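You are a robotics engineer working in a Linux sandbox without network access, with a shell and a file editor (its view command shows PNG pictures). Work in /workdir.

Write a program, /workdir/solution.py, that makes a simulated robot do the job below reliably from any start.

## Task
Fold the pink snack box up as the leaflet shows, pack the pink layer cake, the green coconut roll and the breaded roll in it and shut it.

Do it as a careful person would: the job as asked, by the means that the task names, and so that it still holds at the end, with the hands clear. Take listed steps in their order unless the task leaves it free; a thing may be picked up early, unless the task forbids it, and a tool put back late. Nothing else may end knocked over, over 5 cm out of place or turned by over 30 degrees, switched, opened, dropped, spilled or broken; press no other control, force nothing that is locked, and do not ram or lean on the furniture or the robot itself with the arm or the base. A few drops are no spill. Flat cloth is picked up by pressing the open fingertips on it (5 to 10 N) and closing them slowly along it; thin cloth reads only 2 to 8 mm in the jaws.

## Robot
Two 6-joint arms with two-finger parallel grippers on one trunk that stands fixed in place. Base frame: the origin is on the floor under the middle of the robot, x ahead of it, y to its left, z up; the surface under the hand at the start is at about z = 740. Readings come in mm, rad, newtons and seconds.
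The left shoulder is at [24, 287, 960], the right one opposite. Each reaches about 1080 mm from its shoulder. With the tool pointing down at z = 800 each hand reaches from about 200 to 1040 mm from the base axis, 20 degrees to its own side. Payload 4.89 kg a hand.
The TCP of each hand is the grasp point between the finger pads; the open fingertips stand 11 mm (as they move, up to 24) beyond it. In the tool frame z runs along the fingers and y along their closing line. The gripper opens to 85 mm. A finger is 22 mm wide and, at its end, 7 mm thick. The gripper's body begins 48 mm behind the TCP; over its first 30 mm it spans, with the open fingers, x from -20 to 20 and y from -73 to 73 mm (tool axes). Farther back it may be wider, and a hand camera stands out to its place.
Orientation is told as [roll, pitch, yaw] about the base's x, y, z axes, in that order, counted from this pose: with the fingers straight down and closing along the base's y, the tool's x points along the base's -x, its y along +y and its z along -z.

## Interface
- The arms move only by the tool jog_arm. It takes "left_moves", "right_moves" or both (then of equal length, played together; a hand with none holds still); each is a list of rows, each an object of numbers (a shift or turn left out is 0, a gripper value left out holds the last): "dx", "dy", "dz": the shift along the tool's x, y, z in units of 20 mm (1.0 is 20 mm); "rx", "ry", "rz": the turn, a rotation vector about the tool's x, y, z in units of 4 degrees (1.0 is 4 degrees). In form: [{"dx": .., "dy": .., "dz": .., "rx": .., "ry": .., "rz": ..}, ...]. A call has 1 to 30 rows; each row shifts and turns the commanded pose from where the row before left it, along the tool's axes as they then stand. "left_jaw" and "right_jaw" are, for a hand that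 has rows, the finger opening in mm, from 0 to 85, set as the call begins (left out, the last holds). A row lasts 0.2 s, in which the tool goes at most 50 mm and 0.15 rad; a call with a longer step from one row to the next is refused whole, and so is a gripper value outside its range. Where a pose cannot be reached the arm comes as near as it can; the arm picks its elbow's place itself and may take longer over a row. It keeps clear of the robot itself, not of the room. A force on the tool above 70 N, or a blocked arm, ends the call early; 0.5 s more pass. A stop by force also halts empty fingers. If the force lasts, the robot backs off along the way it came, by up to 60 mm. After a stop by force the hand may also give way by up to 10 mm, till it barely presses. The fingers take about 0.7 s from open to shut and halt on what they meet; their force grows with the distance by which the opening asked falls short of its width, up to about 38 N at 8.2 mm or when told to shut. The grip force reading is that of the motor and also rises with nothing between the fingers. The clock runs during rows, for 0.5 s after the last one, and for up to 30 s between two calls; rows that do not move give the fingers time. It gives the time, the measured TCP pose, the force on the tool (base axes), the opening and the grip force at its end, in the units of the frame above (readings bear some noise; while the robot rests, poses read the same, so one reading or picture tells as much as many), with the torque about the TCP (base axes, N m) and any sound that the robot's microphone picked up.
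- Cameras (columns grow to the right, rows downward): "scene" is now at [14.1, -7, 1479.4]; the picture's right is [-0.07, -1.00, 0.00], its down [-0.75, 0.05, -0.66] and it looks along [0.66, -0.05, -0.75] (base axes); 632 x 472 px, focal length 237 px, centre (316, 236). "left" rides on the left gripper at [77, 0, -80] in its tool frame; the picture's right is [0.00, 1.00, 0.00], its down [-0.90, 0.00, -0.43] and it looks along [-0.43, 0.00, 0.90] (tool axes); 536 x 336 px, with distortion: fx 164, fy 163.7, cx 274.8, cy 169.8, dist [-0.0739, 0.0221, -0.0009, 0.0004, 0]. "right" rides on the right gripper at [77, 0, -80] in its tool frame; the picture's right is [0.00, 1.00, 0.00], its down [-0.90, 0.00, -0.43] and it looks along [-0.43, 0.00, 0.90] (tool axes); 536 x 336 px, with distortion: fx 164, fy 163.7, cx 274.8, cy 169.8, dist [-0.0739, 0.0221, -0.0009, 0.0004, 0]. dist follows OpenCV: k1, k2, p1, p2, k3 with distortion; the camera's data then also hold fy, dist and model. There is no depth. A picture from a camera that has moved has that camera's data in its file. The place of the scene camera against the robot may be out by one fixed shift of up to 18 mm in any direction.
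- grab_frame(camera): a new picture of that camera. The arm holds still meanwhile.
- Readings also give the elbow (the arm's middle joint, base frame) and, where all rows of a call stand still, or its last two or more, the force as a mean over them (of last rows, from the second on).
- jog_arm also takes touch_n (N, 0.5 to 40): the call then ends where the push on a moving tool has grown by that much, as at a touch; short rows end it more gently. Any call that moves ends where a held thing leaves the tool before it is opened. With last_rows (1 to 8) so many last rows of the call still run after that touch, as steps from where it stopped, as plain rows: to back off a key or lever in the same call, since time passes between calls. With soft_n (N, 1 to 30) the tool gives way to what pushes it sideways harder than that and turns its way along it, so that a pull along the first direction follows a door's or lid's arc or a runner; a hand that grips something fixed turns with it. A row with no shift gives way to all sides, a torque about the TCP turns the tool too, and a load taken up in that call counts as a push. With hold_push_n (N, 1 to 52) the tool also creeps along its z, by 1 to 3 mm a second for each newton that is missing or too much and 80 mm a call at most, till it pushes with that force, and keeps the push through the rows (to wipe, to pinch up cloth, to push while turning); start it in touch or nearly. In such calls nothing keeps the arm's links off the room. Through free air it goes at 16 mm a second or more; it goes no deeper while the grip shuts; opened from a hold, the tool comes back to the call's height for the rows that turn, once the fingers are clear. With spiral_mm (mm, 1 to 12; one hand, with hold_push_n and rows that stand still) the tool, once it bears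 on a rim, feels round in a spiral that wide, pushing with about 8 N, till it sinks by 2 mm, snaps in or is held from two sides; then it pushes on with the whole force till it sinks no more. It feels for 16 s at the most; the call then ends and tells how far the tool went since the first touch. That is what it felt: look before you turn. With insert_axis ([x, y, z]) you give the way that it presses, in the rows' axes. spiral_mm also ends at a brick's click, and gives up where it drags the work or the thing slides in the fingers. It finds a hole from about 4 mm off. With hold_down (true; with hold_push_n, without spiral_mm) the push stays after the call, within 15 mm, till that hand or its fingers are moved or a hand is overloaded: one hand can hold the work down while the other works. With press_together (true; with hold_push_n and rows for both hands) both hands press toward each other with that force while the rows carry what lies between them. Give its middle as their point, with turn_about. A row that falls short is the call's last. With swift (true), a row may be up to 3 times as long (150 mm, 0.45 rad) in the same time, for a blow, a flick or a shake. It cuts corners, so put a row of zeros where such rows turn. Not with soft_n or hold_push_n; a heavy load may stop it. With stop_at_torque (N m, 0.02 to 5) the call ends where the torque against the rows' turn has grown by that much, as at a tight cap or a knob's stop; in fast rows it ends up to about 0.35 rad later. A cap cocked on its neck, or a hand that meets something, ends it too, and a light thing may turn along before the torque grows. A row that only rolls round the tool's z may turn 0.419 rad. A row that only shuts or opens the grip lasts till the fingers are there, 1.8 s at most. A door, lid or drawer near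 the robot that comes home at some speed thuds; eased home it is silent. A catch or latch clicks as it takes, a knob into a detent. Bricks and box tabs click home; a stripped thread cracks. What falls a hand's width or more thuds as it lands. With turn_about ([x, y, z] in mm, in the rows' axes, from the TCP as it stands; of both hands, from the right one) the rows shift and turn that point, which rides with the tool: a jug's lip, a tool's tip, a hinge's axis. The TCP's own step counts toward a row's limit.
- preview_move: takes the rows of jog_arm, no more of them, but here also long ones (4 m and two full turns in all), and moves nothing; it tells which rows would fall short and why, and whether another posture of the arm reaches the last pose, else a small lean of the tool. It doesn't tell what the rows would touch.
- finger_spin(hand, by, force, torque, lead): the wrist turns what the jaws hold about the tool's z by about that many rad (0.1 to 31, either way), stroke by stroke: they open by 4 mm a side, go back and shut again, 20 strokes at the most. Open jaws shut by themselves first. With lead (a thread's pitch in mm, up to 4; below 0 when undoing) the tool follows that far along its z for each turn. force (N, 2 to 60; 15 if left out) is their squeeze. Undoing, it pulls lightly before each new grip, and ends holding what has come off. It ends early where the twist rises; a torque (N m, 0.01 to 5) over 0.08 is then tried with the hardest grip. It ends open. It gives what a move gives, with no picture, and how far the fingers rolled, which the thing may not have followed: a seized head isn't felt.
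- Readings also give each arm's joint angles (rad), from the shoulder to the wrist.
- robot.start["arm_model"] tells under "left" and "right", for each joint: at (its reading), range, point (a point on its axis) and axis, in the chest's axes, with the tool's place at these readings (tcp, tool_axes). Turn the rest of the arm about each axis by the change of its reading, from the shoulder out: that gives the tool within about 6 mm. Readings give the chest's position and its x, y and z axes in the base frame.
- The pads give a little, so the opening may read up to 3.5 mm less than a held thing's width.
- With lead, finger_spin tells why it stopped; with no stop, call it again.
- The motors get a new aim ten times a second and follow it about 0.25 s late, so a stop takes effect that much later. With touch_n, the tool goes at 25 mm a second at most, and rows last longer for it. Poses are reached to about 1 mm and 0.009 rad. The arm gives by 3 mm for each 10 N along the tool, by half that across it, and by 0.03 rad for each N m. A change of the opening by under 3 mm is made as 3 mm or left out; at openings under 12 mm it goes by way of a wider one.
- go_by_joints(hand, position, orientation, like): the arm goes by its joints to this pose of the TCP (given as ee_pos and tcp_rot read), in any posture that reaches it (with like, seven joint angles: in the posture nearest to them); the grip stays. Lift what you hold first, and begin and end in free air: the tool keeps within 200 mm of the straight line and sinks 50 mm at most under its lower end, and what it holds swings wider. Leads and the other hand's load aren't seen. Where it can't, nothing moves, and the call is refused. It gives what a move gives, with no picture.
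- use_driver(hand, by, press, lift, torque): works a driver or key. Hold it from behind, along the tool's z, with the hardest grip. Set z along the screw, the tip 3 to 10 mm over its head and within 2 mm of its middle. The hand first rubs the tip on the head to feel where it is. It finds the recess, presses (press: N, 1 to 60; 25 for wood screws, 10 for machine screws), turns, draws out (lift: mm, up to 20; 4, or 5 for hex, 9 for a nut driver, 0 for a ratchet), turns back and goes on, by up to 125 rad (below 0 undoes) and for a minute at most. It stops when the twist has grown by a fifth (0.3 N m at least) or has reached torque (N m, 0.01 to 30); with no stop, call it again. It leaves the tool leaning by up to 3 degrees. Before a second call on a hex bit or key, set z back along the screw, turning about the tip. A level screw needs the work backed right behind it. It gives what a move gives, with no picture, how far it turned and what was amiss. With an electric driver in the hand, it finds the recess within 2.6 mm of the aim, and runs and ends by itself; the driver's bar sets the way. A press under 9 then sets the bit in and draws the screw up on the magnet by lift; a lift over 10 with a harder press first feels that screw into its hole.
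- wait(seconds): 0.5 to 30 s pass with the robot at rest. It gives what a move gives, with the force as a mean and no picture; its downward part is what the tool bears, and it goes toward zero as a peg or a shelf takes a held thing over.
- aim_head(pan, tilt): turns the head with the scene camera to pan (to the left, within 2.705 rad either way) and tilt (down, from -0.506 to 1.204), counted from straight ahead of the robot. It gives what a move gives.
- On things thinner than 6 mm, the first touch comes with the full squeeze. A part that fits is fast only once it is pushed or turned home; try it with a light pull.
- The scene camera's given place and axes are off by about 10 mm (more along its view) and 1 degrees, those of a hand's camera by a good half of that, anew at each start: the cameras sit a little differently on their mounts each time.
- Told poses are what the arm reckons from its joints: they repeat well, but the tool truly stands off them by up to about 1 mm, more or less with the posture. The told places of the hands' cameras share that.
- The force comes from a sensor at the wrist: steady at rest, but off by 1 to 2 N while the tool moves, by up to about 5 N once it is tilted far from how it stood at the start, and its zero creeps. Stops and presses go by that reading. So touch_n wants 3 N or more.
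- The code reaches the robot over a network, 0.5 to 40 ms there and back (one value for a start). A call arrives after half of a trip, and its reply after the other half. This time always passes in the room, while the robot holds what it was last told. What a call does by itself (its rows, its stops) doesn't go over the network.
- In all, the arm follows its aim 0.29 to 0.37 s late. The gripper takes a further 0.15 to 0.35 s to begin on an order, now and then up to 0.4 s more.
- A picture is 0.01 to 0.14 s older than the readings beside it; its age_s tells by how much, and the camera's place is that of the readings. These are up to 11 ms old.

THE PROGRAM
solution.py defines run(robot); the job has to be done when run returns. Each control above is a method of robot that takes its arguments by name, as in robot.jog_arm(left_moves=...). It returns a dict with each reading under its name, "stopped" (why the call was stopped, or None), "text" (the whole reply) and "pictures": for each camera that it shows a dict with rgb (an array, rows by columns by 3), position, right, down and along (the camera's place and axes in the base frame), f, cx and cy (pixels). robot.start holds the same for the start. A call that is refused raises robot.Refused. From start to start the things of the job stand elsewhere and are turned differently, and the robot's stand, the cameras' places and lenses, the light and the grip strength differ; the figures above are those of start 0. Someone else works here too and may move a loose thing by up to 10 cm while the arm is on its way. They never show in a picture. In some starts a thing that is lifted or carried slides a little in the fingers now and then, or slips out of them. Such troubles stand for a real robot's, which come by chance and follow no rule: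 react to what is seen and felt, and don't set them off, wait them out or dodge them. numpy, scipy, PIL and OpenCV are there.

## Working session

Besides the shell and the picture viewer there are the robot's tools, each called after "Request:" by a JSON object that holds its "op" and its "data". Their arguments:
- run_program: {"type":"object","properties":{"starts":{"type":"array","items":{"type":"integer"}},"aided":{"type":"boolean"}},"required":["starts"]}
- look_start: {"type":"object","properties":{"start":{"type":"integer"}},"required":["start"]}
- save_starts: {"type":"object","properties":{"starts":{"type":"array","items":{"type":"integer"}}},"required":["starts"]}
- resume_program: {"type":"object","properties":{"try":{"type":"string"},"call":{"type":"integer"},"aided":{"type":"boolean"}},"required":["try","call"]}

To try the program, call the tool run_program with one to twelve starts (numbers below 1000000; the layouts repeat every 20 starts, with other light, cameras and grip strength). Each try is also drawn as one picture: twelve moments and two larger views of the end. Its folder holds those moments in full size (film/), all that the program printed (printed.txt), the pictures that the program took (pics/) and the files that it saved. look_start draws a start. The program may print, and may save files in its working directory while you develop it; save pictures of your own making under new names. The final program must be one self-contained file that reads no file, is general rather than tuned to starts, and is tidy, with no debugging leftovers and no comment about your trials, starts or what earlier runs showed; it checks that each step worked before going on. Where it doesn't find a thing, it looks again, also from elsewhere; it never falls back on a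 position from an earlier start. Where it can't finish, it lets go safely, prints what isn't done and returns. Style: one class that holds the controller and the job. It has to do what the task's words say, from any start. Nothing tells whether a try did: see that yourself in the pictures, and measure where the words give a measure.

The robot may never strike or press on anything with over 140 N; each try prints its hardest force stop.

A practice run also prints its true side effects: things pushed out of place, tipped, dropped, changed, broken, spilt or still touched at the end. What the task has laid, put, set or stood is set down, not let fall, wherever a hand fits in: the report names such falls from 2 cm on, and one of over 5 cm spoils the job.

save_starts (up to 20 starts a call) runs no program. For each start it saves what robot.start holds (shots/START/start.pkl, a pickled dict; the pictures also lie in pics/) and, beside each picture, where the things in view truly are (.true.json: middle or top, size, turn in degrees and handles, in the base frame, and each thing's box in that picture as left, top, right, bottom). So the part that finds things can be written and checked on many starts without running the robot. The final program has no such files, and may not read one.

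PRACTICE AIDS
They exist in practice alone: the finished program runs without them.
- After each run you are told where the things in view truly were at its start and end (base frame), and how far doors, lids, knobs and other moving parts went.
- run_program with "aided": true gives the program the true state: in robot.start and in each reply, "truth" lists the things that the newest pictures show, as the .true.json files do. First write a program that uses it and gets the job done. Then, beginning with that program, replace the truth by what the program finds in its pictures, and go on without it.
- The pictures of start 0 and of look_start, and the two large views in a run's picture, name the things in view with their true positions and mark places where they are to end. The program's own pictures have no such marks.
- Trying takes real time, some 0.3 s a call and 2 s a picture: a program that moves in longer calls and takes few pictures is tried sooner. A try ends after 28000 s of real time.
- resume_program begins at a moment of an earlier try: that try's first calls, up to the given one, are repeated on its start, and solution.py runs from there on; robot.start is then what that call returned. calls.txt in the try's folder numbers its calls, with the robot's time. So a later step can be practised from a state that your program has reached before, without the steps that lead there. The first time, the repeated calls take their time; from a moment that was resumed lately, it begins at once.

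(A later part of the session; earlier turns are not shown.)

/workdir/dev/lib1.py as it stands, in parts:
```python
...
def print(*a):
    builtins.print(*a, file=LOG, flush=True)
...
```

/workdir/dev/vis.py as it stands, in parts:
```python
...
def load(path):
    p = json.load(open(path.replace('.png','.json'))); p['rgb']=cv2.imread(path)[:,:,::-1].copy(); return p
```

Request:
{"op": "run_program", "data": {"starts": [500,503,504,506,508,510,511,513,519,515]}}

```text
start 500: the program ran to its end; ended at 834 s after 423 calls; force stops 0; side effects: none; picture: runs/083_start500/film.png
truly, at the start (base frame, mm): pink snack box middle [639.0, 79.0, 741.0], turned 4.0 degrees; pink layer cake middle [565.0, -247.0, 754.0], turned -90.0 degrees; pink snack box inside top [639.0, 81.0, 743.0], turned 4.0 degrees; green coconut roll middle [640.0, -241.0, 755.0], turned -86.0 degrees; breaded roll middle [715.0, -236.0, 755.0], turned -82.0 degrees; steel cake dish middle [640.0, -241.0, 744.0], turned -86.0 degrees; pink snack box lid middle [626.0, 257.0, 741.0], turned to -0.0 degrees (shut 90.0, open 0.0); pink snack box back wall middle [632.0, 171.0, 741.0], turned to -0.0 degrees (shut 90.0, open 0.0); pink snack box right lid wing middle [726.0, 267.0, 741.0], turned to 0.0 degrees (shut 90.0, open 0.0); pink snack box right back ear middle [744.0, 178.0, 741.0], turned to 0.0 degrees (shut 90.0, open 0.0); pink snack box left lid wing middle [525.0, 252.0, 741.0], turned to 0.0 degrees (shut 90.0, open 0.0); pink snack box lid flap middle [620.0, 339.0, 741.0], turned to -0.0 degrees (shut 90.0, open 0.0); pink snack box left back ear middle [521.0, 162.0, 741.0], turned to 0.0 degrees (shut 90.0, open 0.0); pink snack box right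 side middle [751.0, 87.0, 741.0], turned to -0.0 degrees (shut 90.0, open 0.0); pink snack box left side middle [528.0, 71.0, 741.0], turned to -0.0 degrees (shut 90.0, open 0.0); pink snack box inner wall middle [650.0, -69.0, 741.0], turned to -0.0 degrees (shut 90.0, open 0.0)
truly, at the end (base frame, mm): pink snack box wall top middle [603.0, -24.0, 791.0], turned to 93.5 degrees (shut 90.0, open 0.0); pink snack box front wall middle [603.0, -27.0, 767.0], turned to 89.4 degrees (shut 90.0, open 0.0); pink snack box lid flap middle [603.0, -16.0, 772.0], turned to 87.6 degrees (shut 90.0, open 0.0); pink snack box inner wall middle [603.0, -20.0, 766.0], turned to 85.7 degrees (shut 90.0, open 0.0); steel cake dish middle [640.0, -241.0, 744.0], turned -86.0 degrees; pink snack box lid middle [602.0, 47.0, 792.0], turned to 92.0 degrees (shut 90.0, open 0.0); pink snack box left lid wing middle [521.0, 43.0, 774.0], turned to 92.2 degrees (shut 90.0, open 0.0); pink snack box right side middle [689.0, 40.0, 767.0], turned to 90.1 degrees (shut 90.0, open 0.0); pink snack box left side middle [516.0, 39.0, 767.0], turned to 90.3 degrees (shut 90.0, open 0.0); pink snack box back wall middle [602.0, 107.0, 767.0], turned to 87.4 degrees (shut 90.0, open 0.0); leaflet middle [924.0, 40.0, 873.0], turned -90.0 degrees; square bamboo tray middle [638.0, -480.0, 751.0], turned -90.0 degrees; carrier handle middle [880.0, -370.0, 748.0], turned -90.0 degrees
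truly, parts that move: pink snack box lid turns from 90 (shut) to 0 (open) degrees: -0 at the start, -0 to 92 on the way, 92 at the end; pink snack box back wall turns from 90 (shut) to 0 (open) degrees: -0 at the start, -0 to 90.7 on the way, 87.4 at the end; pink snack box right lid wing turns from 90 (shut) to 0 (open) degrees: 0 at the start, 0 to 159.5 on the way, 93.1 at the end; pink snack box right back ear turns from 90 (shut) to 0 (open) degrees: 0 at the start, -32.9 to 162.8 on the way, 90.5 at the end; pink snack box left lid wing turns from 90 (shut) to 0 (open) degrees: 0 at the start, 0 to 157.6 on the way, 92.2 at the end; pink snack box lid flap turns from 90 (shut) to 0 (open) degrees: -0 at the start, -2.1 to 114.9 on the way, 87.6 at the end; pink snack box left back ear turns from 90 (shut) to 0 (open) degrees: 0 at the start, -49.3 to 163 on the way, 90.7 at the end; pink snack box right side turns from 90 (shut) to 0 (open) degrees: -0 at the start, -0 to 147.9 on the way, 90.1 at the end
The box is folded, packed and shut.

start 503: the program ran to its end; ended at 827 s after 422 calls; force stops 0; side effects: none; picture: runs/083_start503/film.png
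truly, at the start (base frame, mm): pink snack box middle [628.0, 57.0, 741.0], turned 28.0 degrees; pink layer cake middle [580.0, -240.0, 754.0], turned -94.0 degrees; pink snack box inside top [627.0, 58.0, 743.0], turned 28.0 degrees; green coconut roll middle [655.0, -240.0, 755.0], turned -90.0 degrees; breaded roll middle [730.0, -239.0, 755.0], turned -86.0 degrees; pink snack box back wall middle [584.0, 137.0, 741.0], turned to -0.0 degrees (shut 90.0, open 0.0); pink snack box left back ear middle [486.0, 84.0, 741.0], turned to 0.0 degrees (shut 90.0, open 0.0); pink snack box lid middle [543.0, 214.0, 741.0], turned to -0.0 degrees (shut 90.0, open 0.0); pink snack box left side middle [529.0, 4.0, 741.0], turned to -0.0 degrees (shut 90.0, open 0.0); pink snack box left lid wing middle [453.0, 168.0, 741.0], turned to 0.0 degrees (shut 90.0, open 0.0); square bamboo tray middle [638.0, -480.0, 751.0], turned -90.0 degrees; pink snack box right back ear middle [682.0, 190.0, 741.0], turned to 0.0 degrees (shut 90.0, open 0.0); steel cake dish middle [655.0, -240.0, 744.0], turned -90.0 degrees; pink snack box right lid wing middle [630.0, 264.0, 741.0], turned to 0.0 degrees (shut 90.0, open 0.0); pink snack box right side middle [726.0, 110.0, 741.0], turned to -0.0 degrees (shut 90.0, open 0.0); pink snack box front wall middle [671.0, -24.0, 741.0], turned to -0.0 degrees (shut 90.0, open 0.0)
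truly, at the end (base frame, mm): pink snack box wall top middle [597.0, -33.0, 791.0], turned to 93.4 degrees (shut 90.0, open 0.0); pink snack box front wall middle [597.0, -37.0, 767.0], turned to 89.4 degrees (shut 90.0, open 0.0); pink snack box lid flap middle [597.0, -25.0, 771.0], turned to 87.2 degrees (shut 90.0, open 0.0); pink snack box inner wall middle [597.0, -30.0, 766.0], turned to 85.7 degrees (shut 90.0, open 0.0); steel cake dish middle [655.0, -240.0, 744.0], turned -90.0 degrees; pink snack box lid middle [596.0, 37.0, 792.0], turned to 92.4 degrees (shut 90.0, open 0.0); pink snack box left side middle [509.0, 28.0, 767.0], turned to 89.8 degrees (shut 90.0, open 0.0); pink snack box right side middle [682.0, 32.0, 767.0], turned to 90.0 degrees (shut 90.0, open 0.0); square bamboo tray middle [638.0, -480.0, 751.0], turned -90.0 degrees; leaflet middle [924.0, 40.0, 873.0], turned -90.0 degrees; carrier handle middle [880.0, -370.0, 748.0], turned -90.0 degrees
truly, parts that move: pink snack box back wall turns from 90 (shut) to 0 (open) degrees: -0 at the start, -0 to 90.7 on the way, 86.8 at the end; pink snack box left back ear turns from 90 (shut) to 0 (open) degrees: 0 at the start, -31 to 163.2 on the way, 90.7 at the end; pink snack box lid turns from 90 (shut) to 0 (open) degrees: -0 at the start, -0 to 92.4 on the way, 92.4 at the end; pink snack box left side turns from 90 (shut) to 0 (open) degrees: -0 at the start, -0.1 to 147.5 on the way, 89.8 at the end; pink snack box left lid wing turns from 90 (shut) to 0 (open) degrees: 0 at the start, 0 to 156.7 on the way, 91.7 at the end; pink snack box right back ear turns from 90 (shut) to 0 (open) degrees: 0 at the start, -27.9 to 163 on the way, 90.7 at the end; pink snack box right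 lid wing turns from 90 (shut) to 0 (open) degrees: 0 at the start, 0 to 157.1 on the way, 91.9 at the end; pink snack box right side turns from 90 (shut) to 0 (open) degrees: -0 at the start, -0 to 146.7 on the way, 90 at the end
The box is folded, packed and shut.

start 504: the program ran to its end; ended at 827 s after 429 calls; force stops 0; side effects: none; picture: runs/083_start504/film.png
truly, at the start (base frame, mm): pink snack box middle [656.0, 21.0, 741.0], turned 5.0 degrees; pink layer cake middle [720.0, -253.0, 754.0], turned 81.0 degrees; pink snack box inside top [656.0, 22.0, 743.0], turned 5.0 degrees; green coconut roll middle [645.0, -247.0, 755.0], turned 85.0 degrees; breaded roll middle [570.0, -240.0, 755.0], turned 89.0 degrees; steel cake dish middle [645.0, -247.0, 744.0], turned 85.0 degrees; square bamboo tray middle [638.0, -480.0, 751.0], turned -90.0 degrees; pink snack box left back ear middle [537.0, 101.0, 741.0], turned to 0.0 degrees (shut 90.0, open 0.0); pink snack box left side middle [545.0, 10.0, 741.0], turned to -0.0 degrees (shut 90.0, open 0.0); pink snack box back wall middle [648.0, 112.0, 741.0], turned to -0.0 degrees (shut 90.0, open 0.0); pink snack box left lid wing middle [539.0, 192.0, 741.0], turned to 0.0 degrees (shut 90.0, open 0.0); pink snack box inner wall middle [670.0, -127.0, 741.0], turned to -0.0 degrees (shut 90.0, open 0.0); pink snack box lid middle [640.0, 198.0, 741.0], turned to -0.0 degrees (shut 90.0, open 0.0); pink snack box wall top middle [667.0, -99.0, 741.0], turned to -0.0 degrees (shut 90.0, open 0.0); pink snack box left front ear middle [554.0, -82.0, 741.0], turned to -0.0 degrees (shut 90.0, open 0.0); pink snack box front wall middle [665.0, -71.0, 741.0], turned to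 -0.0 degrees (shut 90.0, open 0.0)
truly, at the end (base frame, mm): pink snack box wall top middle [601.0, -33.0, 791.0], turned to 93.8 degrees (shut 90.0, open 0.0); pink snack box front wall middle [601.0, -37.0, 767.0], turned to 89.4 degrees (shut 90.0, open 0.0); pink snack box lid flap middle [601.0, -25.0, 771.0], turned to 87.2 degrees (shut 90.0, open 0.0); pink snack box inner wall middle [601.0, -29.0, 766.0], turned to 85.4 degrees (shut 90.0, open 0.0); steel cake dish middle [645.0, -247.0, 744.0], turned 85.0 degrees; pink snack box lid middle [600.0, 37.0, 792.0], turned to 92.4 degrees (shut 90.0, open 0.0); pink snack box left side middle [513.0, 29.0, 767.0], turned to 89.9 degrees (shut 90.0, open 0.0); pink snack box right side middle [687.0, 31.0, 767.0], turned to 89.8 degrees (shut 90.0, open 0.0); square bamboo tray middle [638.0, -480.0, 751.0], turned -90.0 degrees; leaflet middle [924.0, 40.0, 873.0], turned -90.0 degrees; carrier handle middle [881.0, -370.0, 748.0], turned -90.0 degrees
truly, parts that move: pink snack box left back ear turns from 90 (shut) to 0 (open) degrees: 0 at the start, -34.4 to 162.9 on the way, 89.4 at the end; pink snack box left side turns from 90 (shut) to 0 (open) degrees: -0 at the start, -0 to 148.2 on the way, 89.9 at the end; pink snack box back wall turns from 90 (shut) to 0 (open) degrees: -0 at the start, -0 to 90.7 on the way, 87.3 at the end; pink snack box left lid wing turns from 90 (shut) to 0 (open) degrees: 0 at the start, 0 to 156.8 on the way, 92 at the end; pink snack box inner wall turns from 90 (shut) to 0 (open) degrees: -0 at the start, -0.8 to 109.8 on the way, 85.4 at the end; pink snack box lid turns from 90 (shut) to 0 (open) degrees: -0 at the start, -0 to 92.4 on the way, 92.4 at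 the end; pink snack box wall top turns from 90 (shut) to 0 (open) degrees: -0 at the start, -0 to 98.1 on the way, 93.8 at the end; pink snack box left front ear turns from 90 (shut) to 0 (open) degrees: -0 at the start, -34.4 to 153.7 on the way, 89.6 at the end
The box is folded, packed and shut.

start 506: the program ran to its end; ended at 841 s after 424 calls; force stops 0; side effects: none; picture: runs/083_start506/film.png
truly, at the start (base frame, mm): pink snack box middle [665.0, 69.0, 741.0], turned 10.0 degrees; pink layer cake middle [576.0, -213.0, 754.0], turned -96.0 degrees; pink snack box inside top [664.0, 70.0, 743.0], turned 10.0 degrees; green coconut roll middle [651.0, -216.0, 755.0], turned -92.0 degrees; breaded roll middle [725.0, -219.0, 755.0], turned -88.0 degrees; steel cake dish middle [651.0, -216.0, 744.0], turned -92.0 degrees; square bamboo tray middle [638.0, -480.0, 751.0], turned -90.0 degrees; pink snack box left lid wing middle [535.0, 231.0, 741.0], turned to 0.0 degrees (shut 90.0, open 0.0); pink snack box left back ear middle [540.0, 140.0, 741.0], turned to 0.0 degrees (shut 90.0, open 0.0); pink snack box lid middle [635.0, 245.0, 741.0], turned to -0.0 degrees (shut 90.0, open 0.0); pink snack box back wall middle [649.0, 159.0, 741.0], turned to -0.0 degrees (shut 90.0, open 0.0); pink snack box left side middle [555.0, 50.0, 741.0], turned to -0.0 degrees (shut 90.0, open 0.0); pink snack box lid flap middle [622.0, 325.0, 741.0], turned to 0.0 degrees (shut 90.0, open 0.0); pink snack box left front ear middle [570.0, -41.0, 741.0], turned to -0.0 degrees (shut 90.0, open 0.0); pink snack box right lid wing middle [734.0, 264.0, 741.0], turned to 0.0 degrees (shut 90.0, open 0.0); pink snack box inner wall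 middle [689.0, -77.0, 741.0], turned to -0.0 degrees (shut 90.0, open 0.0)
truly, at the end (base frame, mm): pink snack box wall top middle [597.0, -7.0, 791.0], turned to 93.1 degrees (shut 90.0, open 0.0); pink snack box front wall middle [597.0, -10.0, 767.0], turned to 89.4 degrees (shut 90.0, open 0.0); pink snack box lid flap middle [596.0, 1.0, 770.0], turned to 86.8 degrees (shut 90.0, open 0.0); steel cake dish middle [651.0, -216.0, 744.0], turned -92.0 degrees; pink snack box lid middle [596.0, 64.0, 791.0], turned to 92.8 degrees (shut 90.0, open 0.0); pink snack box left side middle [509.0, 56.0, 767.0], turned to 90.0 degrees (shut 90.0, open 0.0); pink snack box right side middle [682.0, 57.0, 767.0], turned to 90.1 degrees (shut 90.0, open 0.0); leaflet middle [924.0, 40.0, 873.0], turned -90.0 degrees; square bamboo tray middle [638.0, -480.0, 751.0], turned -90.0 degrees; carrier handle middle [880.0, -370.0, 748.0], turned -90.0 degrees
truly, parts that move: pink snack box left lid wing turns from 90 (shut) to 0 (open) degrees: 0 at the start, 0 to 155.9 on the way, 91.2 at the end; pink snack box left back ear turns from 90 (shut) to 0 (open) degrees: 0 at the start, -46.5 to 163.3 on the way, 90.8 at the end; pink snack box lid turns from 90 (shut) to 0 (open) degrees: -0 at the start, -0 to 92.8 on the way, 92.8 at the end; pink snack box back wall turns from 90 (shut) to 0 (open) degrees: -0 at the start, -0 to 90.7 on the way, 86.9 at the end; pink snack box left side turns from 90 (shut) to 0 (open) degrees: -0 at the start, -0.1 to 151.2 on the way, 90 at the end; pink snack box lid flap turns from 90 (shut) to 0 (open) degrees: 0 at the start, -2.2 to 112.9 on the way, 86.8 at the end; pink snack box left front ear turns from 90 (shut) to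 0 (open) degrees: -0 at the start, -46.5 to 152.2 on the way, 89.6 at the end; pink snack box right lid wing turns from 90 (shut) to 0 (open) degrees: 0 at the start, 0 to 156.8 on the way, 91.6 at the end
The box is folded, packed and shut.

start 508: the program ran to its end; ended at 840 s after 421 calls; force stops 0; side effects: none; picture: runs/083_start508/film.png
truly, at the start (base frame, mm): pink snack box middle [638.0, -8.0, 741.0], turned 8.0 degrees; pink layer cake middle [591.0, -257.0, 754.0], turned -95.0 degrees; pink snack box inside top [637.0, -6.0, 743.0], turned 8.0 degrees; green coconut roll middle [667.0, -258.0, 755.0], turned -91.0 degrees; breaded roll middle [741.0, -260.0, 755.0], turned -87.0 degrees; pink snack box lid middle [613.0, 169.0, 741.0], turned to -0.0 degrees (shut 90.0, open 0.0); pink snack box lid flap middle [602.0, 250.0, 741.0], turned to 0.0 degrees (shut 90.0, open 0.0); pink snack box right lid wing middle [713.0, 186.0, 741.0], turned to 0.0 degrees (shut 90.0, open 0.0); pink snack box back wall middle [625.0, 83.0, 741.0], turned to -0.0 degrees (shut 90.0, open 0.0); pink snack box left lid wing middle [513.0, 158.0, 741.0], turned to 0.0 degrees (shut 90.0, open 0.0); pink snack box right back ear middle [736.0, 98.0, 741.0], turned to 0.0 degrees (shut 90.0, open 0.0); square bamboo tray middle [638.0, -530.0, 751.0], turned -90.0 degrees; pink snack box left back ear middle [515.0, 68.0, 741.0], turned to 0.0 degrees (shut 90.0, open 0.0); steel cake dish middle [666.0, -258.0, 744.0], turned -91.0 degrees; pink snack box right side middle [748.0, 8.0, 741.0], turned to -0.0 degrees (shut 90.0, open 0.0); pink snack box left side middle [527.0, -23.0, 741.0], turned to -0.0 degrees (shut 90.0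, open 0.0)
truly, at the end (base frame, mm): pink snack box wall top middle [599.0, -51.0, 791.0], turned to 93.0 degrees (shut 90.0, open 0.0); pink snack box front wall middle [599.0, -54.0, 767.0], turned to 89.4 degrees (shut 90.0, open 0.0); pink snack box inner wall middle [599.0, -47.0, 767.0], turned to 86.2 degrees (shut 90.0, open 0.0); pink snack box lid flap middle [599.0, -43.0, 770.0], turned to 87.0 degrees (shut 90.0, open 0.0); steel cake dish middle [666.0, -258.0, 744.0], turned -91.0 degrees; pink snack box lid middle [599.0, 20.0, 791.0], turned to 92.7 degrees (shut 90.0, open 0.0); pink snack box left side middle [513.0, 12.0, 767.0], turned to 90.2 degrees (shut 90.0, open 0.0); pink snack box right side middle [686.0, 13.0, 767.0], turned to 89.9 degrees (shut 90.0, open 0.0); leaflet middle [924.0, -10.0, 873.0], turned -90.0 degrees; square bamboo tray middle [638.0, -530.0, 751.0], turned -90.0 degrees; carrier handle middle [881.0, -420.0, 748.0], turned -90.0 degrees
truly, parts that move: pink snack box lid turns from 90 (shut) to 0 (open) degrees: -0 at the start, -0 to 92.7 on the way, 92.7 at the end; pink snack box lid flap turns from 90 (shut) to 0 (open) degrees: 0 at the start, -2.1 to 114.6 on the way, 87 at the end; pink snack box right lid wing turns from 90 (shut) to 0 (open) degrees: 0 at the start, 0 to 155.5 on the way, 91.6 at the end; pink snack box back wall turns from 90 (shut) to 0 (open) degrees: -0 at the start, -0 to 90.7 on the way, 87.6 at the end; pink snack box left lid wing turns from 90 (shut) to 0 (open) degrees: 0 at the start, 0 to 156.9 on the way, 92.3 at the end; pink snack box right back ear turns from 90 (shut) to 0 (open) degrees: 0 at the start, -30.9 to 163.8 on the way, 90.7 at the end; pink snack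 box left back ear turns from 90 (shut) to 0 (open) degrees: 0 at the start, -39.1 to 162.6 on the way, 90.8 at the end; pink snack box right side turns from 90 (shut) to 0 (open) degrees: -0 at the start, -0 to 147.5 on the way, 89.9 at the end
The box is folded, packed and shut.

start 510: the program ran to its end; ended at 824 s after 423 calls; force stops 0; side effects: none; picture: runs/083_start510/film.png
truly, at the start (base frame, mm): pink snack box middle [673.0, 30.0, 741.0], turned 5.0 degrees; pink layer cake middle [585.0, -215.0, 754.0], turned -100.0 degrees; pink snack box inside top [673.0, 32.0, 743.0], turned 5.0 degrees; green coconut roll middle [660.0, -223.0, 755.0], turned -96.0 degrees; breaded roll middle [735.0, -231.0, 755.0], turned -92.0 degrees; pink snack box left back ear middle [555.0, 112.0, 741.0], turned to 0.0 degrees (shut 90.0, open 0.0); pink snack box left lid wing middle [558.0, 203.0, 741.0], turned to 0.0 degrees (shut 90.0, open 0.0); pink snack box left side middle [562.0, 21.0, 741.0], turned to -0.0 degrees (shut 90.0, open 0.0); pink snack box back wall middle [666.0, 122.0, 741.0], turned to -0.0 degrees (shut 90.0, open 0.0); steel cake dish middle [660.0, -223.0, 744.0], turned -96.0 degrees; pink snack box lid middle [659.0, 208.0, 741.0], turned to -0.0 degrees (shut 90.0, open 0.0); square bamboo tray middle [638.0, -480.0, 751.0], turned -90.0 degrees; pink snack box lid flap middle [652.0, 290.0, 741.0], turned to 0.0 degrees (shut 90.0, open 0.0); pink snack box left front ear middle [569.0, -71.0, 741.0], turned to -0.0 degrees (shut 90.0, open 0.0); pink snack box right back ear middle [777.0, 130.0, 741.0], turned to 0.0 degrees (shut 90.0, open 0.0); pink snack box front wall middle [680.0, -61.0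, 741.0], turned to -0.0 degrees (shut 90.0, open 0.0)
truly, at the end (base frame, mm): pink snack box wall top middle [603.0, -13.0, 791.0], turned to 93.0 degrees (shut 90.0, open 0.0); pink snack box front wall middle [603.0, -16.0, 767.0], turned to 89.4 degrees (shut 90.0, open 0.0); pink snack box lid flap middle [603.0, -5.0, 772.0], turned to 87.7 degrees (shut 90.0, open 0.0); pink snack box inner wall middle [603.0, -9.0, 767.0], turned to 86.2 degrees (shut 90.0, open 0.0); steel cake dish middle [660.0, -223.0, 744.0], turned -96.0 degrees; pink snack box lid middle [601.0, 58.0, 792.0], turned to 91.9 degrees (shut 90.0, open 0.0); pink snack box left lid wing middle [520.0, 52.0, 774.0], turned to 92.2 degrees (shut 90.0, open 0.0); pink snack box left side middle [515.0, 48.0, 767.0], turned to 89.9 degrees (shut 90.0, open 0.0); pink snack box right side middle [688.0, 53.0, 767.0], turned to 89.8 degrees (shut 90.0, open 0.0); pink snack box back wall middle [599.0, 118.0, 767.0], turned to 87.4 degrees (shut 90.0, open 0.0); leaflet middle [918.0, 35.0, 873.0], turned -89.0 degrees; square bamboo tray middle [638.0, -480.0, 751.0], turned -90.0 degrees; carrier handle middle [880.0, -370.0, 748.0], turned -90.0 degrees
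truly, parts that move: pink snack box left back ear turns from 90 (shut) to 0 (open) degrees: 0 at the start, -41.8 to 162.9 on the way, 90.7 at the end; pink snack box left lid wing turns from 90 (shut) to 0 (open) degrees: 0 at the start, 0 to 157 on the way, 92.2 at the end; pink snack box left side turns from 90 (shut) to 0 (open) degrees: -0 at the start, -0 to 150 on the way, 89.9 at the end; pink snack box back wall turns from 90 (shut) to 0 (open) degrees: -0 at the start, -0 to 90.7 on the way, 87.4 at the end; pink snack box lid turns from 90 (shut) to 0 (open) degrees: -0 at the start, -0 to 91.9 on the way, 91.9 at the end; pink snack box lid flap turns from 90 (shut) to 0 (open) degrees: 0 at the start, -2.2 to 110.3 on the way, 87.7 at the end; pink snack box left front ear turns from 90 (shut) to 0 (open) degrees: -0 at the start, -41.9 to 152.6 on the way, 89.6 at the end; pink snack box right back ear turns from 90 (shut) to 0 (open) degrees: 0 at the start, -27.9 to 160.7 on the way, 90.7 at the end
The box is folded, packed and shut.

start 511: the program ran to its end; ended at 878 s after 455 calls; force stops 0; side effects: none; picture: runs/083_start511/film.png
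truly, at the start (base frame, mm): pink snack box middle [668.0, 47.0, 741.0], turned -1.0 degrees; pink layer cake middle [594.0, -227.0, 754.0], turned -85.0 degrees; pink snack box inside top [668.0, 49.0, 743.0], turned -1.0 degrees; green coconut roll middle [669.0, -215.0, 755.0], turned -81.0 degrees; breaded roll middle [743.0, -204.0, 755.0], turned -77.0 degrees; pink snack box back wall middle [669.0, 139.0, 741.0], turned to -0.0 degrees (shut 90.0, open 0.0); pink snack box left back ear middle [557.0, 140.0, 741.0], turned to 0.0 degrees (shut 90.0, open 0.0); pink snack box left side middle [556.0, 49.0, 741.0], turned to -0.0 degrees (shut 90.0, open 0.0); pink snack box lid middle [670.0, 226.0, 741.0], turned to -0.0 degrees (shut 90.0, open 0.0); pink snack box left lid wing middle [569.0, 230.0, 741.0], turned to 0.0 degrees (shut 90.0, open 0.0); square bamboo tray middle [638.0, -480.0, 751.0], turned -90.0 degrees; pink snack box right back ear middle [780.0, 137.0, 741.0], turned to 0.0 degrees (shut 90.0, open 0.0); pink snack box right side middle [779.0, 46.0, 741.0], turned to -0.0 degrees (shut 90.0, open 0.0); pink snack box right lid wing middle [770.0, 228.0, 741.0], turned to 0.0 degrees (shut 90.0, open 0.0); pink snack box front wall middle [667.0, -44.0, 741.0], turned to -0.0 degrees (shut 90.0, open 0.0); pink snack box lid flap middle [671.0, 308.0, 741.0], turned to 0.0 degrees (shut 90.0, open 0.0)
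truly, at the end (base frame, mm): pink snack box wall top middle [595.0, -2.0, 791.0], turned to 92.9 degrees (shut 90.0, open 0.0); pink snack box front wall middle [595.0, -5.0, 767.0], turned to 89.4 degrees (shut 90.0, open 0.0); pink snack box lid flap middle [595.0, 6.0, 772.0], turned to 87.4 degrees (shut 90.0, open 0.0); pink snack box inner wall middle [595.0, 2.0, 767.0], turned to 86.2 degrees (shut 90.0, open 0.0); steel cake dish middle [668.0, -215.0, 744.0], turned -81.0 degrees; pink snack box lid middle [594.0, 69.0, 792.0], turned to 92.2 degrees (shut 90.0, open 0.0); pink snack box left lid wing middle [513.0, 65.0, 773.0], turned to 92.2 degrees (shut 90.0, open 0.0); pink snack box left side middle [508.0, 61.0, 767.0], turned to 90.1 degrees (shut 90.0, open 0.0); pink snack box right side middle [681.0, 62.0, 767.0], turned to 90.0 degrees (shut 90.0, open 0.0); pink snack box back wall middle [594.0, 129.0, 767.0], turned to 87.4 degrees (shut 90.0, open 0.0); leaflet middle [924.0, 40.0, 873.0], turned -90.0 degrees; square bamboo tray middle [638.0, -480.0, 751.0], turned -90.0 degrees; carrier handle middle [880.0, -370.0, 748.0], turned -90.0 degrees
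truly, parts that move: pink snack box back wall turns from 90 (shut) to 0 (open) degrees: -0 at the start, -0 to 90.7 on the way, 87.4 at the end; pink snack box left back ear turns from 90 (shut) to 0 (open) degrees: 0 at the start, -50.4 to 161.8 on the way, 91.9 at the end; pink snack box left side turns from 90 (shut) to 0 (open) degrees: -0 at the start, -0.1 to 152.3 on the way, 90.1 at the end; pink snack box lid turns from 90 (shut) to 0 (open) degrees: -0 at the start, -0 to 92.2 on the way, 92.2 at the end; pink snack box left lid wing turns from 90 (shut) to 0 (open) degrees: 0 at the start, 0 to 156.8 on the way, 92.2 at the end; pink snack box right back ear turns from 90 (shut) to 0 (open) degrees: 0 at the start, -28.1 to 162.7 on the way, 91.9 at the end; pink snack box right side turns from 90 (shut) to 0 (open) degrees: -0 at the start, -0 to 146.9 on the way, 90 at the end; pink snack box right lid wing turns from 90 (shut) to 0 (open) degrees: 0 at the start, 0 to 158.7 on the way, 93.3 at the end
The box is folded, packed and shut.

start 513: the program ran to its end; ended at 865 s after 447 calls; force stops 0; side effects: none; picture: runs/083_start513/film.png
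truly, at the start (base frame, mm): pink snack box middle [649.0, 43.0, 741.0], turned 16.0 degrees; pink layer cake middle [586.0, -201.0, 754.0], turned -103.0 degrees; pink snack box inside top [649.0, 45.0, 743.0], turned 16.0 degrees; green coconut roll middle [660.0, -213.0, 755.0], turned -99.0 degrees; breaded roll middle [734.0, -226.0, 755.0], turned -95.0 degrees; pink snack box back wall middle [624.0, 131.0, 741.0], turned to -0.0 degrees (shut 90.0, open 0.0); pink snack box left back ear middle [517.0, 100.0, 741.0], turned to 0.0 degrees (shut 90.0, open 0.0); pink snack box left side middle [542.0, 12.0, 741.0], turned to -0.0 degrees (shut 90.0, open 0.0); pink snack box lid middle [600.0, 214.0, 741.0], turned to -0.0 degrees (shut 90.0, open 0.0); square bamboo tray middle [638.0, -480.0, 751.0], turned -90.0 degrees; pink snack box left lid wing middle [503.0, 190.0, 741.0], turned to 0.0 degrees (shut 90.0, open 0.0); pink snack box right back ear middle [731.0, 161.0, 741.0], turned to 0.0 degrees (shut 90.0, open 0.0); pink snack box right side middle [756.0, 74.0, 741.0], turned to -0.0 degrees (shut 90.0, open 0.0); pink snack box right lid wing middle [696.0, 245.0, 741.0], turned to 0.0 degrees (shut 90.0, open 0.0); pink snack box front wall middle [674.0, -45.0, 741.0], turned to -0.0 degrees (shut 90.0, open 0.0); steel cake dish middle [660.0, -213.0, 744.0], turned -99.0 degrees
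truly, at the end (base frame, mm): pink snack box wall top middle [595.0, -4.0, 791.0], turned to 92.7 degrees (shut 90.0, open 0.0); pink snack box front wall middle [595.0, -7.0, 767.0], turned to 89.4 degrees (shut 90.0, open 0.0); pink snack box lid flap middle [595.0, 4.0, 771.0], turned to 87.3 degrees (shut 90.0, open 0.0); pink snack box inner wall middle [595.0, 0.0, 767.0], turned to 86.4 degrees (shut 90.0, open 0.0); steel cake dish middle [660.0, -213.0, 744.0], turned -99.0 degrees; pink snack box lid middle [594.0, 67.0, 792.0], turned to 92.3 degrees (shut 90.0, open 0.0); pink snack box left lid wing middle [514.0, 63.0, 773.0], turned to 93.6 degrees (shut 90.0, open 0.0); pink snack box left side middle [508.0, 59.0, 767.0], turned to 89.9 degrees (shut 90.0, open 0.0); pink snack box right side middle [681.0, 60.0, 767.0], turned to 89.8 degrees (shut 90.0, open 0.0); pink snack box back wall middle [594.0, 127.0, 767.0], turned to 87.5 degrees (shut 90.0, open 0.0); leaflet middle [924.0, 40.0, 873.0], turned -90.0 degrees; square bamboo tray middle [638.0, -480.0, 751.0], turned -90.0 degrees; carrier handle middle [880.0, -370.0, 748.0], turned -90.0 degrees
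truly, parts that move: pink snack box back wall turns from 90 (shut) to 0 (open) degrees: -0 at the start, -0 to 90.7 on the way, 87.5 at the end; pink snack box left back ear turns from 90 (shut) to 0 (open) degrees: 0 at the start, -42.3 to 163.4 on the way, 90.7 at the end; pink snack box left side turns from 90 (shut) to 0 (open) degrees: -0 at the start, -0.1 to 150.1 on the way, 89.9 at the end; pink snack box lid turns from 90 (shut) to 0 (open) degrees: -0 at the start, -0 to 92.3 on the way, 92.3 at the end; pink snack box left lid wing turns from 90 (shut) to 0 (open) degrees: 0 at the start, 0 to 159.2 on the way, 93.6 at the end; pink snack box right back ear turns from 90 (shut) to 0 (open) degrees: 0 at the start, -32.1 to 162.2 on the way, 90.6 at the end; pink snack box right side turns from 90 (shut) to 0 (open) degrees: -0 at the start, -0 to 147.8 on the way, 89.8 at the end; pink snack box right lid wing turns from 90 (shut) to 0 (open) degrees: 0 at the start, 0 to 158.1 on the way, 92.9 at the end
The box is folded, packed and shut.

start 519: the program ran to its end; ended at 859 s after 451 calls; force stops 0; side effects: none; picture: runs/083_start519/film.png
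truly, at the start (base frame, mm): pink snack box middle [595.0, 20.0, 741.0], turned 2.0 degrees; pink layer cake middle [575.0, -220.0, 754.0], turned -97.0 degrees; pink snack box inside top [595.0, 21.0, 743.0], turned 2.0 degrees; green coconut roll middle [650.0, -224.0, 755.0], turned -93.0 degrees; breaded roll middle [725.0, -228.0, 755.0], turned -89.0 degrees; steel cake dish middle [650.0, -224.0, 744.0], turned -93.0 degrees; pink snack box back wall middle [591.0, 111.0, 741.0], turned to -0.0 degrees (shut 90.0, open 0.0); pink snack box left back ear middle [480.0, 106.0, 741.0], turned to 0.0 degrees (shut 90.0, open 0.0); square bamboo tray middle [638.0, -480.0, 751.0], turned -90.0 degrees; pink snack box lid middle [588.0, 198.0, 741.0], turned to -0.0 degrees (shut 90.0, open 0.0); pink snack box left lid wing middle [487.0, 196.0, 741.0], turned to 0.0 degrees (shut 90.0, open 0.0); pink snack box left side middle [483.0, 15.0, 741.0], turned to -0.0 degrees (shut 90.0, open 0.0); pink snack box right back ear middle [703.0, 115.0, 741.0], turned to 0.0 degrees (shut 90.0, open 0.0); pink snack box right lid wing middle [688.0, 205.0, 741.0], turned to 0.0 degrees (shut 90.0, open 0.0); pink snack box lid flap middle [584.0, 280.0, 741.0], turned to 0.0 degrees (shut 90.0, open 0.0); pink snack box inner wall middle [601.0, -128.0, 741.0], turned to -0.0 degrees (shut 90.0, open 0.0)
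truly, at the end (base frame, mm): pink snack box wall top middle [588.0, -20.0, 791.0], turned to 93.1 degrees (shut 90.0, open 0.0); pink snack box front wall middle [588.0, -23.0, 767.0], turned to 89.4 degrees (shut 90.0, open 0.0); pink snack box lid flap middle [588.0, -12.0, 771.0], turned to 87.0 degrees (shut 90.0, open 0.0); steel cake dish middle [650.0, -224.0, 744.0], turned -93.0 degrees; pink snack box lid middle [588.0, 51.0, 791.0], turned to 92.7 degrees (shut 90.0, open 0.0); pink snack box left side middle [501.0, 44.0, 767.0], turned to 89.9 degrees (shut 90.0, open 0.0); pink snack box right side middle [674.0, 44.0, 767.0], turned to 90.0 degrees (shut 90.0, open 0.0); leaflet middle [924.0, 40.0, 873.0], turned -90.0 degrees; square bamboo tray middle [638.0, -480.0, 751.0], turned -90.0 degrees; carrier handle middle [881.0, -370.0, 748.0], turned -90.0 degrees
truly, parts that move: pink snack box back wall turns from 90 (shut) to 0 (open) degrees: -0 at the start, -0 to 90.7 on the way, 87.1 at the end; pink snack box left back ear turns from 90 (shut) to 0 (open) degrees: 0 at the start, -40.8 to 162.3 on the way, 90.3 at the end; pink snack box lid turns from 90 (shut) to 0 (open) degrees: -0 at the start, -0 to 92.7 on the way, 92.7 at the end; pink snack box left lid wing turns from 90 (shut) to 0 (open) degrees: 0 at the start, 0 to 156.3 on the way, 91.6 at the end; pink snack box left side turns from 90 (shut) to 0 (open) degrees: -0 at the start, -0.1 to 149.7 on the way, 89.9 at the end; pink snack box right back ear turns from 90 (shut) to 0 (open) degrees: 0 at the start, -27.9 to 161.6 on the way, 90.3 at the end; pink snack box right lid wing turns from 90 (shut) to 0 (open) degrees: 0 at the start, 0 to 157.2 on the way, 92 at the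 end; pink snack box lid flap turns from 90 (shut) to 0 (open) degrees: 0 at the start, -2.9 to 111.5 on the way, 87 at the end
The box is folded, packed and shut.

start 515: the program ran to its end; ended at 839 s after 422 calls; force stops 0; side effects: none; picture: runs/083_start515/film.png
truly, at the start (base frame, mm): pink snack box middle [673.0, -37.0, 741.0], turned -5.0 degrees; pink layer cake middle [617.0, -308.0, 754.0], turned -93.0 degrees; pink snack box inside top [673.0, -35.0, 743.0], turned -5.0 degrees; green coconut roll middle [692.0, -307.0, 755.0], turned -89.0 degrees; breaded roll middle [767.0, -305.0, 755.0], turned -85.0 degrees; square bamboo tray middle [688.0, -580.0, 751.0], turned -90.0 degrees; pink snack box left back ear middle [570.0, 64.0, 741.0], turned to 0.0 degrees (shut 90.0, open 0.0); steel cake dish middle [692.0, -307.0, 744.0], turned -89.0 degrees; pink snack box left side middle [562.0, -27.0, 741.0], turned to -0.0 degrees (shut 90.0, open 0.0); pink snack box left lid wing middle [589.0, 152.0, 741.0], turned to 0.0 degrees (shut 90.0, open 0.0); pink snack box back wall middle [681.0, 55.0, 741.0], turned to -0.0 degrees (shut 90.0, open 0.0); pink snack box lid middle [689.0, 141.0, 741.0], turned to -0.0 degrees (shut 90.0, open 0.0); pink snack box left front ear middle [554.0, -119.0, 741.0], turned to -0.0 degrees (shut 90.0, open 0.0); pink snack box front wall middle [665.0, -128.0, 741.0], turned to -0.0 degrees (shut 90.0, open 0.0); pink snack box lid flap middle [696.0, 222.0, 741.0], turned to 0.0 degrees (shut 90.0, open 0.0); sambal pot middle [615.0, -760.0, 753.0], turned -90.0 degrees
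truly, at the end (base frame, mm): pink snack box wall top middle [647.0, -98.0, 791.0], turned to 93.1 degrees (shut 90.0, open 0.0); pink snack box front wall middle [647.0, -101.0, 767.0], turned to 89.4 degrees (shut 90.0, open 0.0); pink snack box lid flap middle [647.0, -90.0, 771.0], turned to 87.3 degrees (shut 90.0, open 0.0); pink snack box inner wall middle [647.0, -94.0, 767.0], turned to 86.1 degrees (shut 90.0, open 0.0); steel cake dish middle [692.0, -307.0, 744.0], turned -89.0 degrees; pink snack box lid middle [647.0, -27.0, 792.0], turned to 92.3 degrees (shut 90.0, open 0.0); pink snack box left side middle [560.0, -35.0, 767.0], turned to 89.9 degrees (shut 90.0, open 0.0); pink snack box right side middle [733.0, -34.0, 767.0], turned to 89.8 degrees (shut 90.0, open 0.0); leaflet middle [969.0, -51.0, 873.0], turned -91.0 degrees; square bamboo tray middle [688.0, -580.0, 751.0], turned -90.0 degrees; carrier handle middle [931.0, -470.0, 748.0], turned -90.0 degrees
truly, parts that move: pink snack box left back ear turns from 90 (shut) to 0 (open) degrees: 0 at the start, -40.5 to 161.9 on the way, 89.4 at the end; pink snack box left side turns from 90 (shut) to 0 (open) degrees: -0 at the start, -0.1 to 149.7 on the way, 89.9 at the end; pink snack box left lid wing turns from 90 (shut) to 0 (open) degrees: 0 at the start, 0 to 157.4 on the way, 91.6 at the end; pink snack box back wall turns from 90 (shut) to 0 (open) degrees: -0 at the start, -0 to 88.5 on the way, 87 at the end; pink snack box lid turns from 90 (shut) to 0 (open) degrees: -0 at the start, -0 to 92.3 on the way, 92.3 at the end; pink snack box left front ear turns from 90 (shut) to 0 (open) degrees: -0 at the start, -40.5 to 151.2 on the way, 89.6 at the end; pink snack box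 front wall turns from 90 (shut) to 0 (open) degrees: -0 at the start, -0 to 90.5 on the way, 89.4 at the end; pink snack box lid flap turns from 90 (shut) to 0 (open) degrees: 0 at the start, -2.8 to 114.5 on the way, 87.3 at the end
The box is folded, packed and shut.
```

```bash
cd /workdir; cp solution.py dev/solution_083.py; cat dev/ends.py; python dev/ends.py 083; for d in runs/083_*; do echo -n "$(basename $d) $(grep -c grab_frame $d/calls.txt) | "; done; echo; python - <<'E'
import pickle,glob
f=sorted(glob.glob('/workdir/runs/062_start110/s*.pkl'))
for x in f[1:8]+f[-1:]:
    t=pickle.load(open(x,'rb'))['truth'].get('leaflet'); print(x[-8:],t and t['centre'],end='; ')
E
```

```text
import sys,glob,cv2,numpy as np
ims=[]
for d in sorted(sum([glob.glob(f'/workdir/runs/{r}_*') for r in sys.argv[1:]],[])):
    p=sorted(glob.glob(d+'/pics/*_right.png'))
    a,b=[cv2.imread(f) for f in (p[-4],p[-1])]
    im=np.hstack([a[60:270,150:400],b[100:310,150:400]]); im=np.clip(im*1.25,0,255).astype(np.uint8)
    cv2.putText(im,d.split('start')[-1],(4,16),0,0.55,(0,255,255),1,cv2.LINE_AA); ims.append(im)
while len(ims)%3: ims.append(ims[0]*0)
cv2.imwrite('/workdir/v/a.png',np.vstack([np.hstack(ims[i:i+3]) for i in range(0,len(ims),3)]))
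083_start500 62 | 083_start503 62 | 083_start504 62 | 083_start506 62 | 083_start508 62 | 083_start510 62 | 083_start511 66 | 083_start513 62 | 083_start515 62 | 083_start519 64 | 
s002.pkl [918.0, 36.0, 873.0]; s003.pkl [918.0, 36.0, 873.0]; s004.pkl [918.0, 36.0, 873.0]; s005.pkl [918.0, 36.0, 873.0]; s006.pkl [918.0, 36.0, 873.0]; s007.pkl [918.0, 36.0, 873.0]; s008.pkl [918.0, 36.0, 873.0]; s059.pkl [918.0, 36.0, 873.0]; 
```

View /workdir/v/a.png

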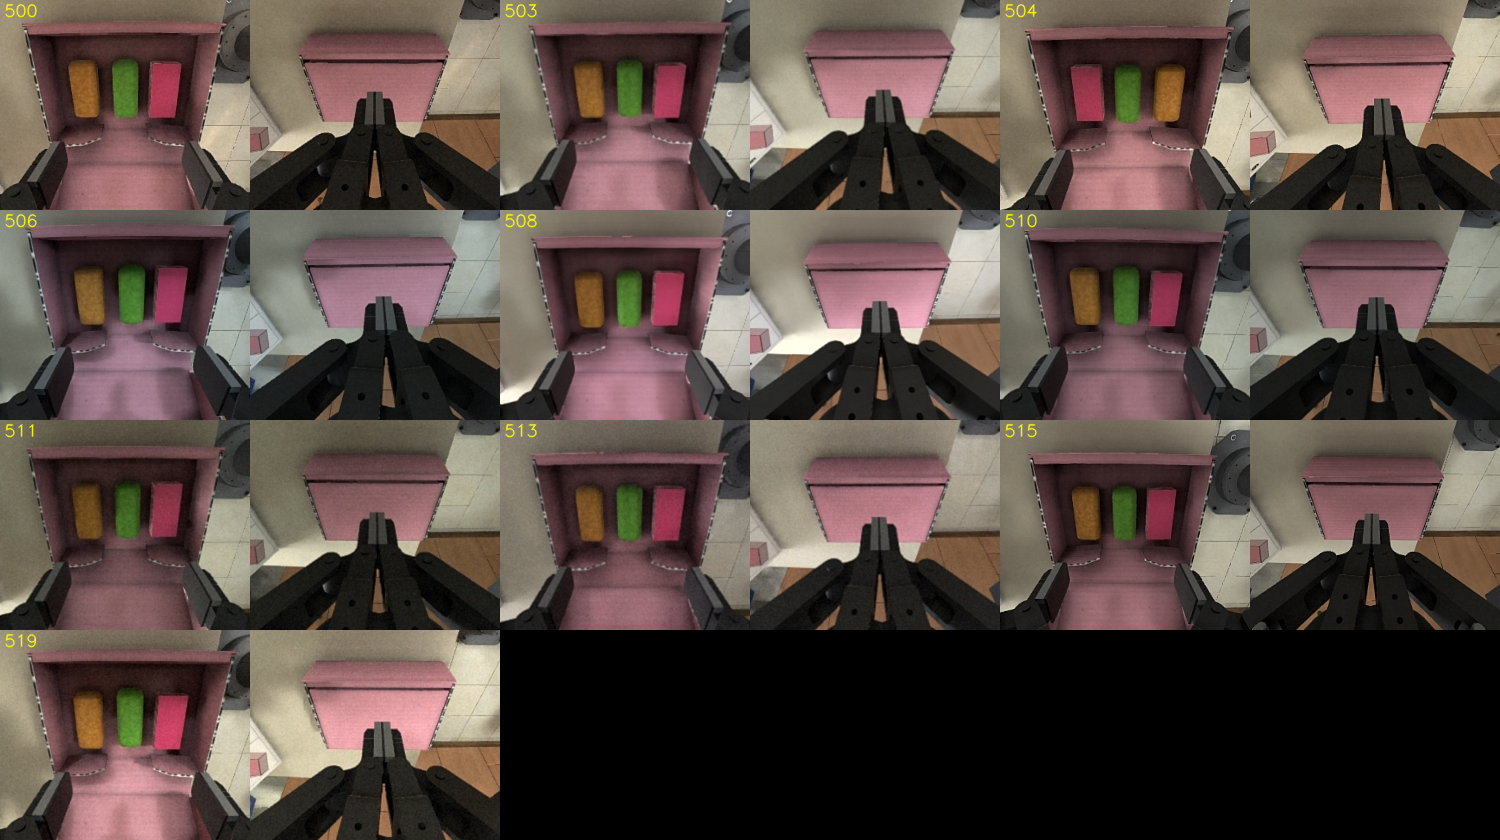

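```bash
cd /workdir; head -3 runs/083_start511/calls.txt | cut -c1-160; for s in 510 511 519; do echo $s; grep grab_frame runs/083_start$s/calls.txt | sed -E 's/^ *([0-9]+)[^0-9]+([0-9]+).*(left|right).*/\2\3/; s/left/l/; s/right/r/' | tr '\n' ' '; echo; done; grep -il "stopped\|thud" runs/083_*/calls.txt | head
```

```text
1 1.6 s jog_arm
2 3.1 s jog_arm
3 3.1 s grab_frame
510
2 1.9 s grab_frame 5 8.9 s grab_frame 7 12.4 s grab_frame 9 15.3 s grab_frame 11 18.2 s grab_frame 14 21.8 s grab_frame 18 28.2 s grab_frame 20 31.7 s grab_frame 22 34.6 s grab_frame 24 37.5 s grab_frame 26 41.1 s grab_frame 28 42.7 s grab_frame 30 44.2 s grab_frame 35 49.7 s grab_frame 50 83.3 s grab_frame 52 84.8 s grab_frame 60 97.1 s grab_frame 79 145.9 s grab_frame 99 195.1 s grab_frame 110 222.2 s grab_frame 119 247.6 s grab_frame 134 282.8 s grab_frame 170 345.7 s grab_frame 177 357.0 s grab_frame 184 367.6 s grab_frame 194 391.1 s grab_frame 202 414.0 s grab_frame 218 454.5 s grab_frame 222 457.5 s grab_frame 232 488.1 s grab_frame 241 516.2 s grab_frame 250 545.2 s grab_frame 258 559.4 s grab_frame 267 570.2 s grab_frame 269 571.6 s grab_frame 287 611.1 s grab_frame 289 613.7 s grab_frame 291 615.7 s grab_frame 292 616.6 s grab_frame 294 619.0 s grab_frame 305 633.7 s grab_frame 307 636.4 s grab_frame 314 647.4 s grab_frame 317 650.5 s grab_frame 319 652.8 s grab_frame 320 653.4 s grab_frame 322 655.9 s grab_frame 335 672.8 s grab_frame 337 675.5 s grab_frame 344 686.3 s grab_frame 347 689.9 s grab_frame 349 692.3 s grab_frame 350 693.0 s grab_frame 352 695.5 s grab_frame 363 710.1 s grab_frame 365 712.8 s grab_frame 372 723.8 s grab_frame 374 725.3 s grab_frame 379 732.0 s grab_frame 389 743.6 s grab_frame 406 786.2 s grab_frame 420 819.9 s grab_frame 
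511
3 3.1 s grab_frame 6 9.8 s grab_frame 8 13.3 s grab_frame 10 16.2 s grab_frame 12 19.1 s grab_frame 15 22.9 s grab_frame 19 29.0 s grab_frame 21 32.5 s grab_frame 23 35.4 s grab_frame 25 38.3 s grab_frame 27 42.1 s grab_frame 29 43.9 s grab_frame 31 45.4 s grab_frame 36 51.0 s grab_frame 51 83.6 s grab_frame 53 85.1 s grab_frame 60 96.7 s grab_frame 79 146.2 s grab_frame 99 195.4 s grab_frame 109 221.8 s grab_frame 118 247.5 s grab_frame 135 284.3 s grab_frame 171 349.9 s grab_frame 178 361.6 s grab_frame 186 372.9 s grab_frame 194 394.2 s grab_frame 203 416.4 s grab_frame 222 471.6 s grab_frame 225 473.9 s grab_frame 235 504.4 s grab_frame 244 531.8 s grab_frame 253 559.2 s grab_frame 261 572.8 s grab_frame 270 584.0 s grab_frame 278 593.7 s grab_frame 286 604.3 s grab_frame 294 613.9 s grab_frame 302 624.5 s grab_frame 304 626.2 s grab_frame 322 666.4 s grab_frame 324 669.1 s grab_frame 326 671.4 s grab_frame 327 672.2 s grab_frame 329 674.7 s grab_frame 340 689.1 s grab_frame 342 691.9 s grab_frame 349 702.6 s grab_frame 352 706.3 s grab_frame 354 708.6 s grab_frame 355 709.2 s grab_frame 357 711.7 s grab_frame 368 726.5 s grab_frame 370 729.2 s grab_frame 377 740.1 s grab_frame 380 743.1 s grab_frame 382 745.6 s grab_frame 383 746.3 s grab_frame 385 748.7 s grab_frame 396 763.1 s grab_frame 398 765.8 s grab_frame 405 777.0 s grab_frame 407 778.6 s grab_frame 412 785.2 s grab_frame 421 797.0 s grab_frame 438 840.2 s grab_frame 452 874.2 s grab_frame 
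519
2 2.0 s grab_frame 5 8.9 s grab_frame 7 12.4 s grab_frame 9 15.2 s grab_frame 11 18.1 s grab_frame 14 21.8 s grab_frame 18 27.8 s grab_frame 20 31.2 s grab_frame 22 34.1 s grab_frame 24 37.0 s grab_frame 26 40.6 s grab_frame 28 42.2 s grab_frame 30 43.7 s grab_frame 35 49.2 s grab_frame 50 81.3 s grab_frame 52 82.4 s grab_frame 59 93.8 s grab_frame 78 142.7 s grab_frame 98 192.7 s grab_frame 108 219.9 s grab_frame 117 245.8 s grab_frame 133 281.6 s grab_frame 169 344.1 s grab_frame 176 354.8 s grab_frame 183 366.4 s grab_frame 193 389.1 s grab_frame 201 410.6 s grab_frame 217 451.8 s grab_frame 221 454.8 s grab_frame 231 486.1 s grab_frame 240 513.3 s grab_frame 249 540.6 s grab_frame 257 555.1 s grab_frame 266 566.0 s grab_frame 268 567.4 s grab_frame 286 608.2 s grab_frame 288 611.0 s grab_frame 290 613.2 s grab_frame 291 614.0 s grab_frame 312 644.6 s grab_frame 313 645.4 s grab_frame 315 647.8 s grab_frame 326 661.9 s grab_frame 328 664.5 s grab_frame 335 675.5 s grab_frame 338 678.5 s grab_frame 340 680.7 s grab_frame 341 681.3 s grab_frame 343 683.8 s grab_frame 358 702.8 s grab_frame 360 705.5 s grab_frame 367 716.1 s grab_frame 370 719.1 s grab_frame 372 721.5 s grab_frame 373 722.2 s grab_frame 375 724.6 s grab_frame 392 745.4 s grab_frame 394 748.0 s grab_frame 401 759.1 s grab_frame 403 760.6 s grab_frame 408 767.2 s grab_frame 417 778.1 s grab_frame 434 820.9 s grab_frame 448 854.6 s grab_frame 
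```

```bash
cd /workdir; python - <<'E'
import cv2,glob,numpy as np
def g(s,n): return cv2.imread(glob.glob(f'/workdir/runs/083_start{s}/pics/{n:03d}_*.png')[0])
import os; print(sorted(os.listdir('/workdir/runs/083_start511/pics'))[64:84])
E
dev/full
```

```text
['276_right.json', '276_right.png', '286_right.json', '286_right.png', '296_right.json', '296_right.png', '305_right.json', '305_right.png', '314_left.json', '314_left.png', '322_right.json', '322_right.png', '331_left.json', '331_left.png', '339_right.json', '339_right.png', '347_left.json', '347_left.png', '349_left.json', '349_left.png']
```

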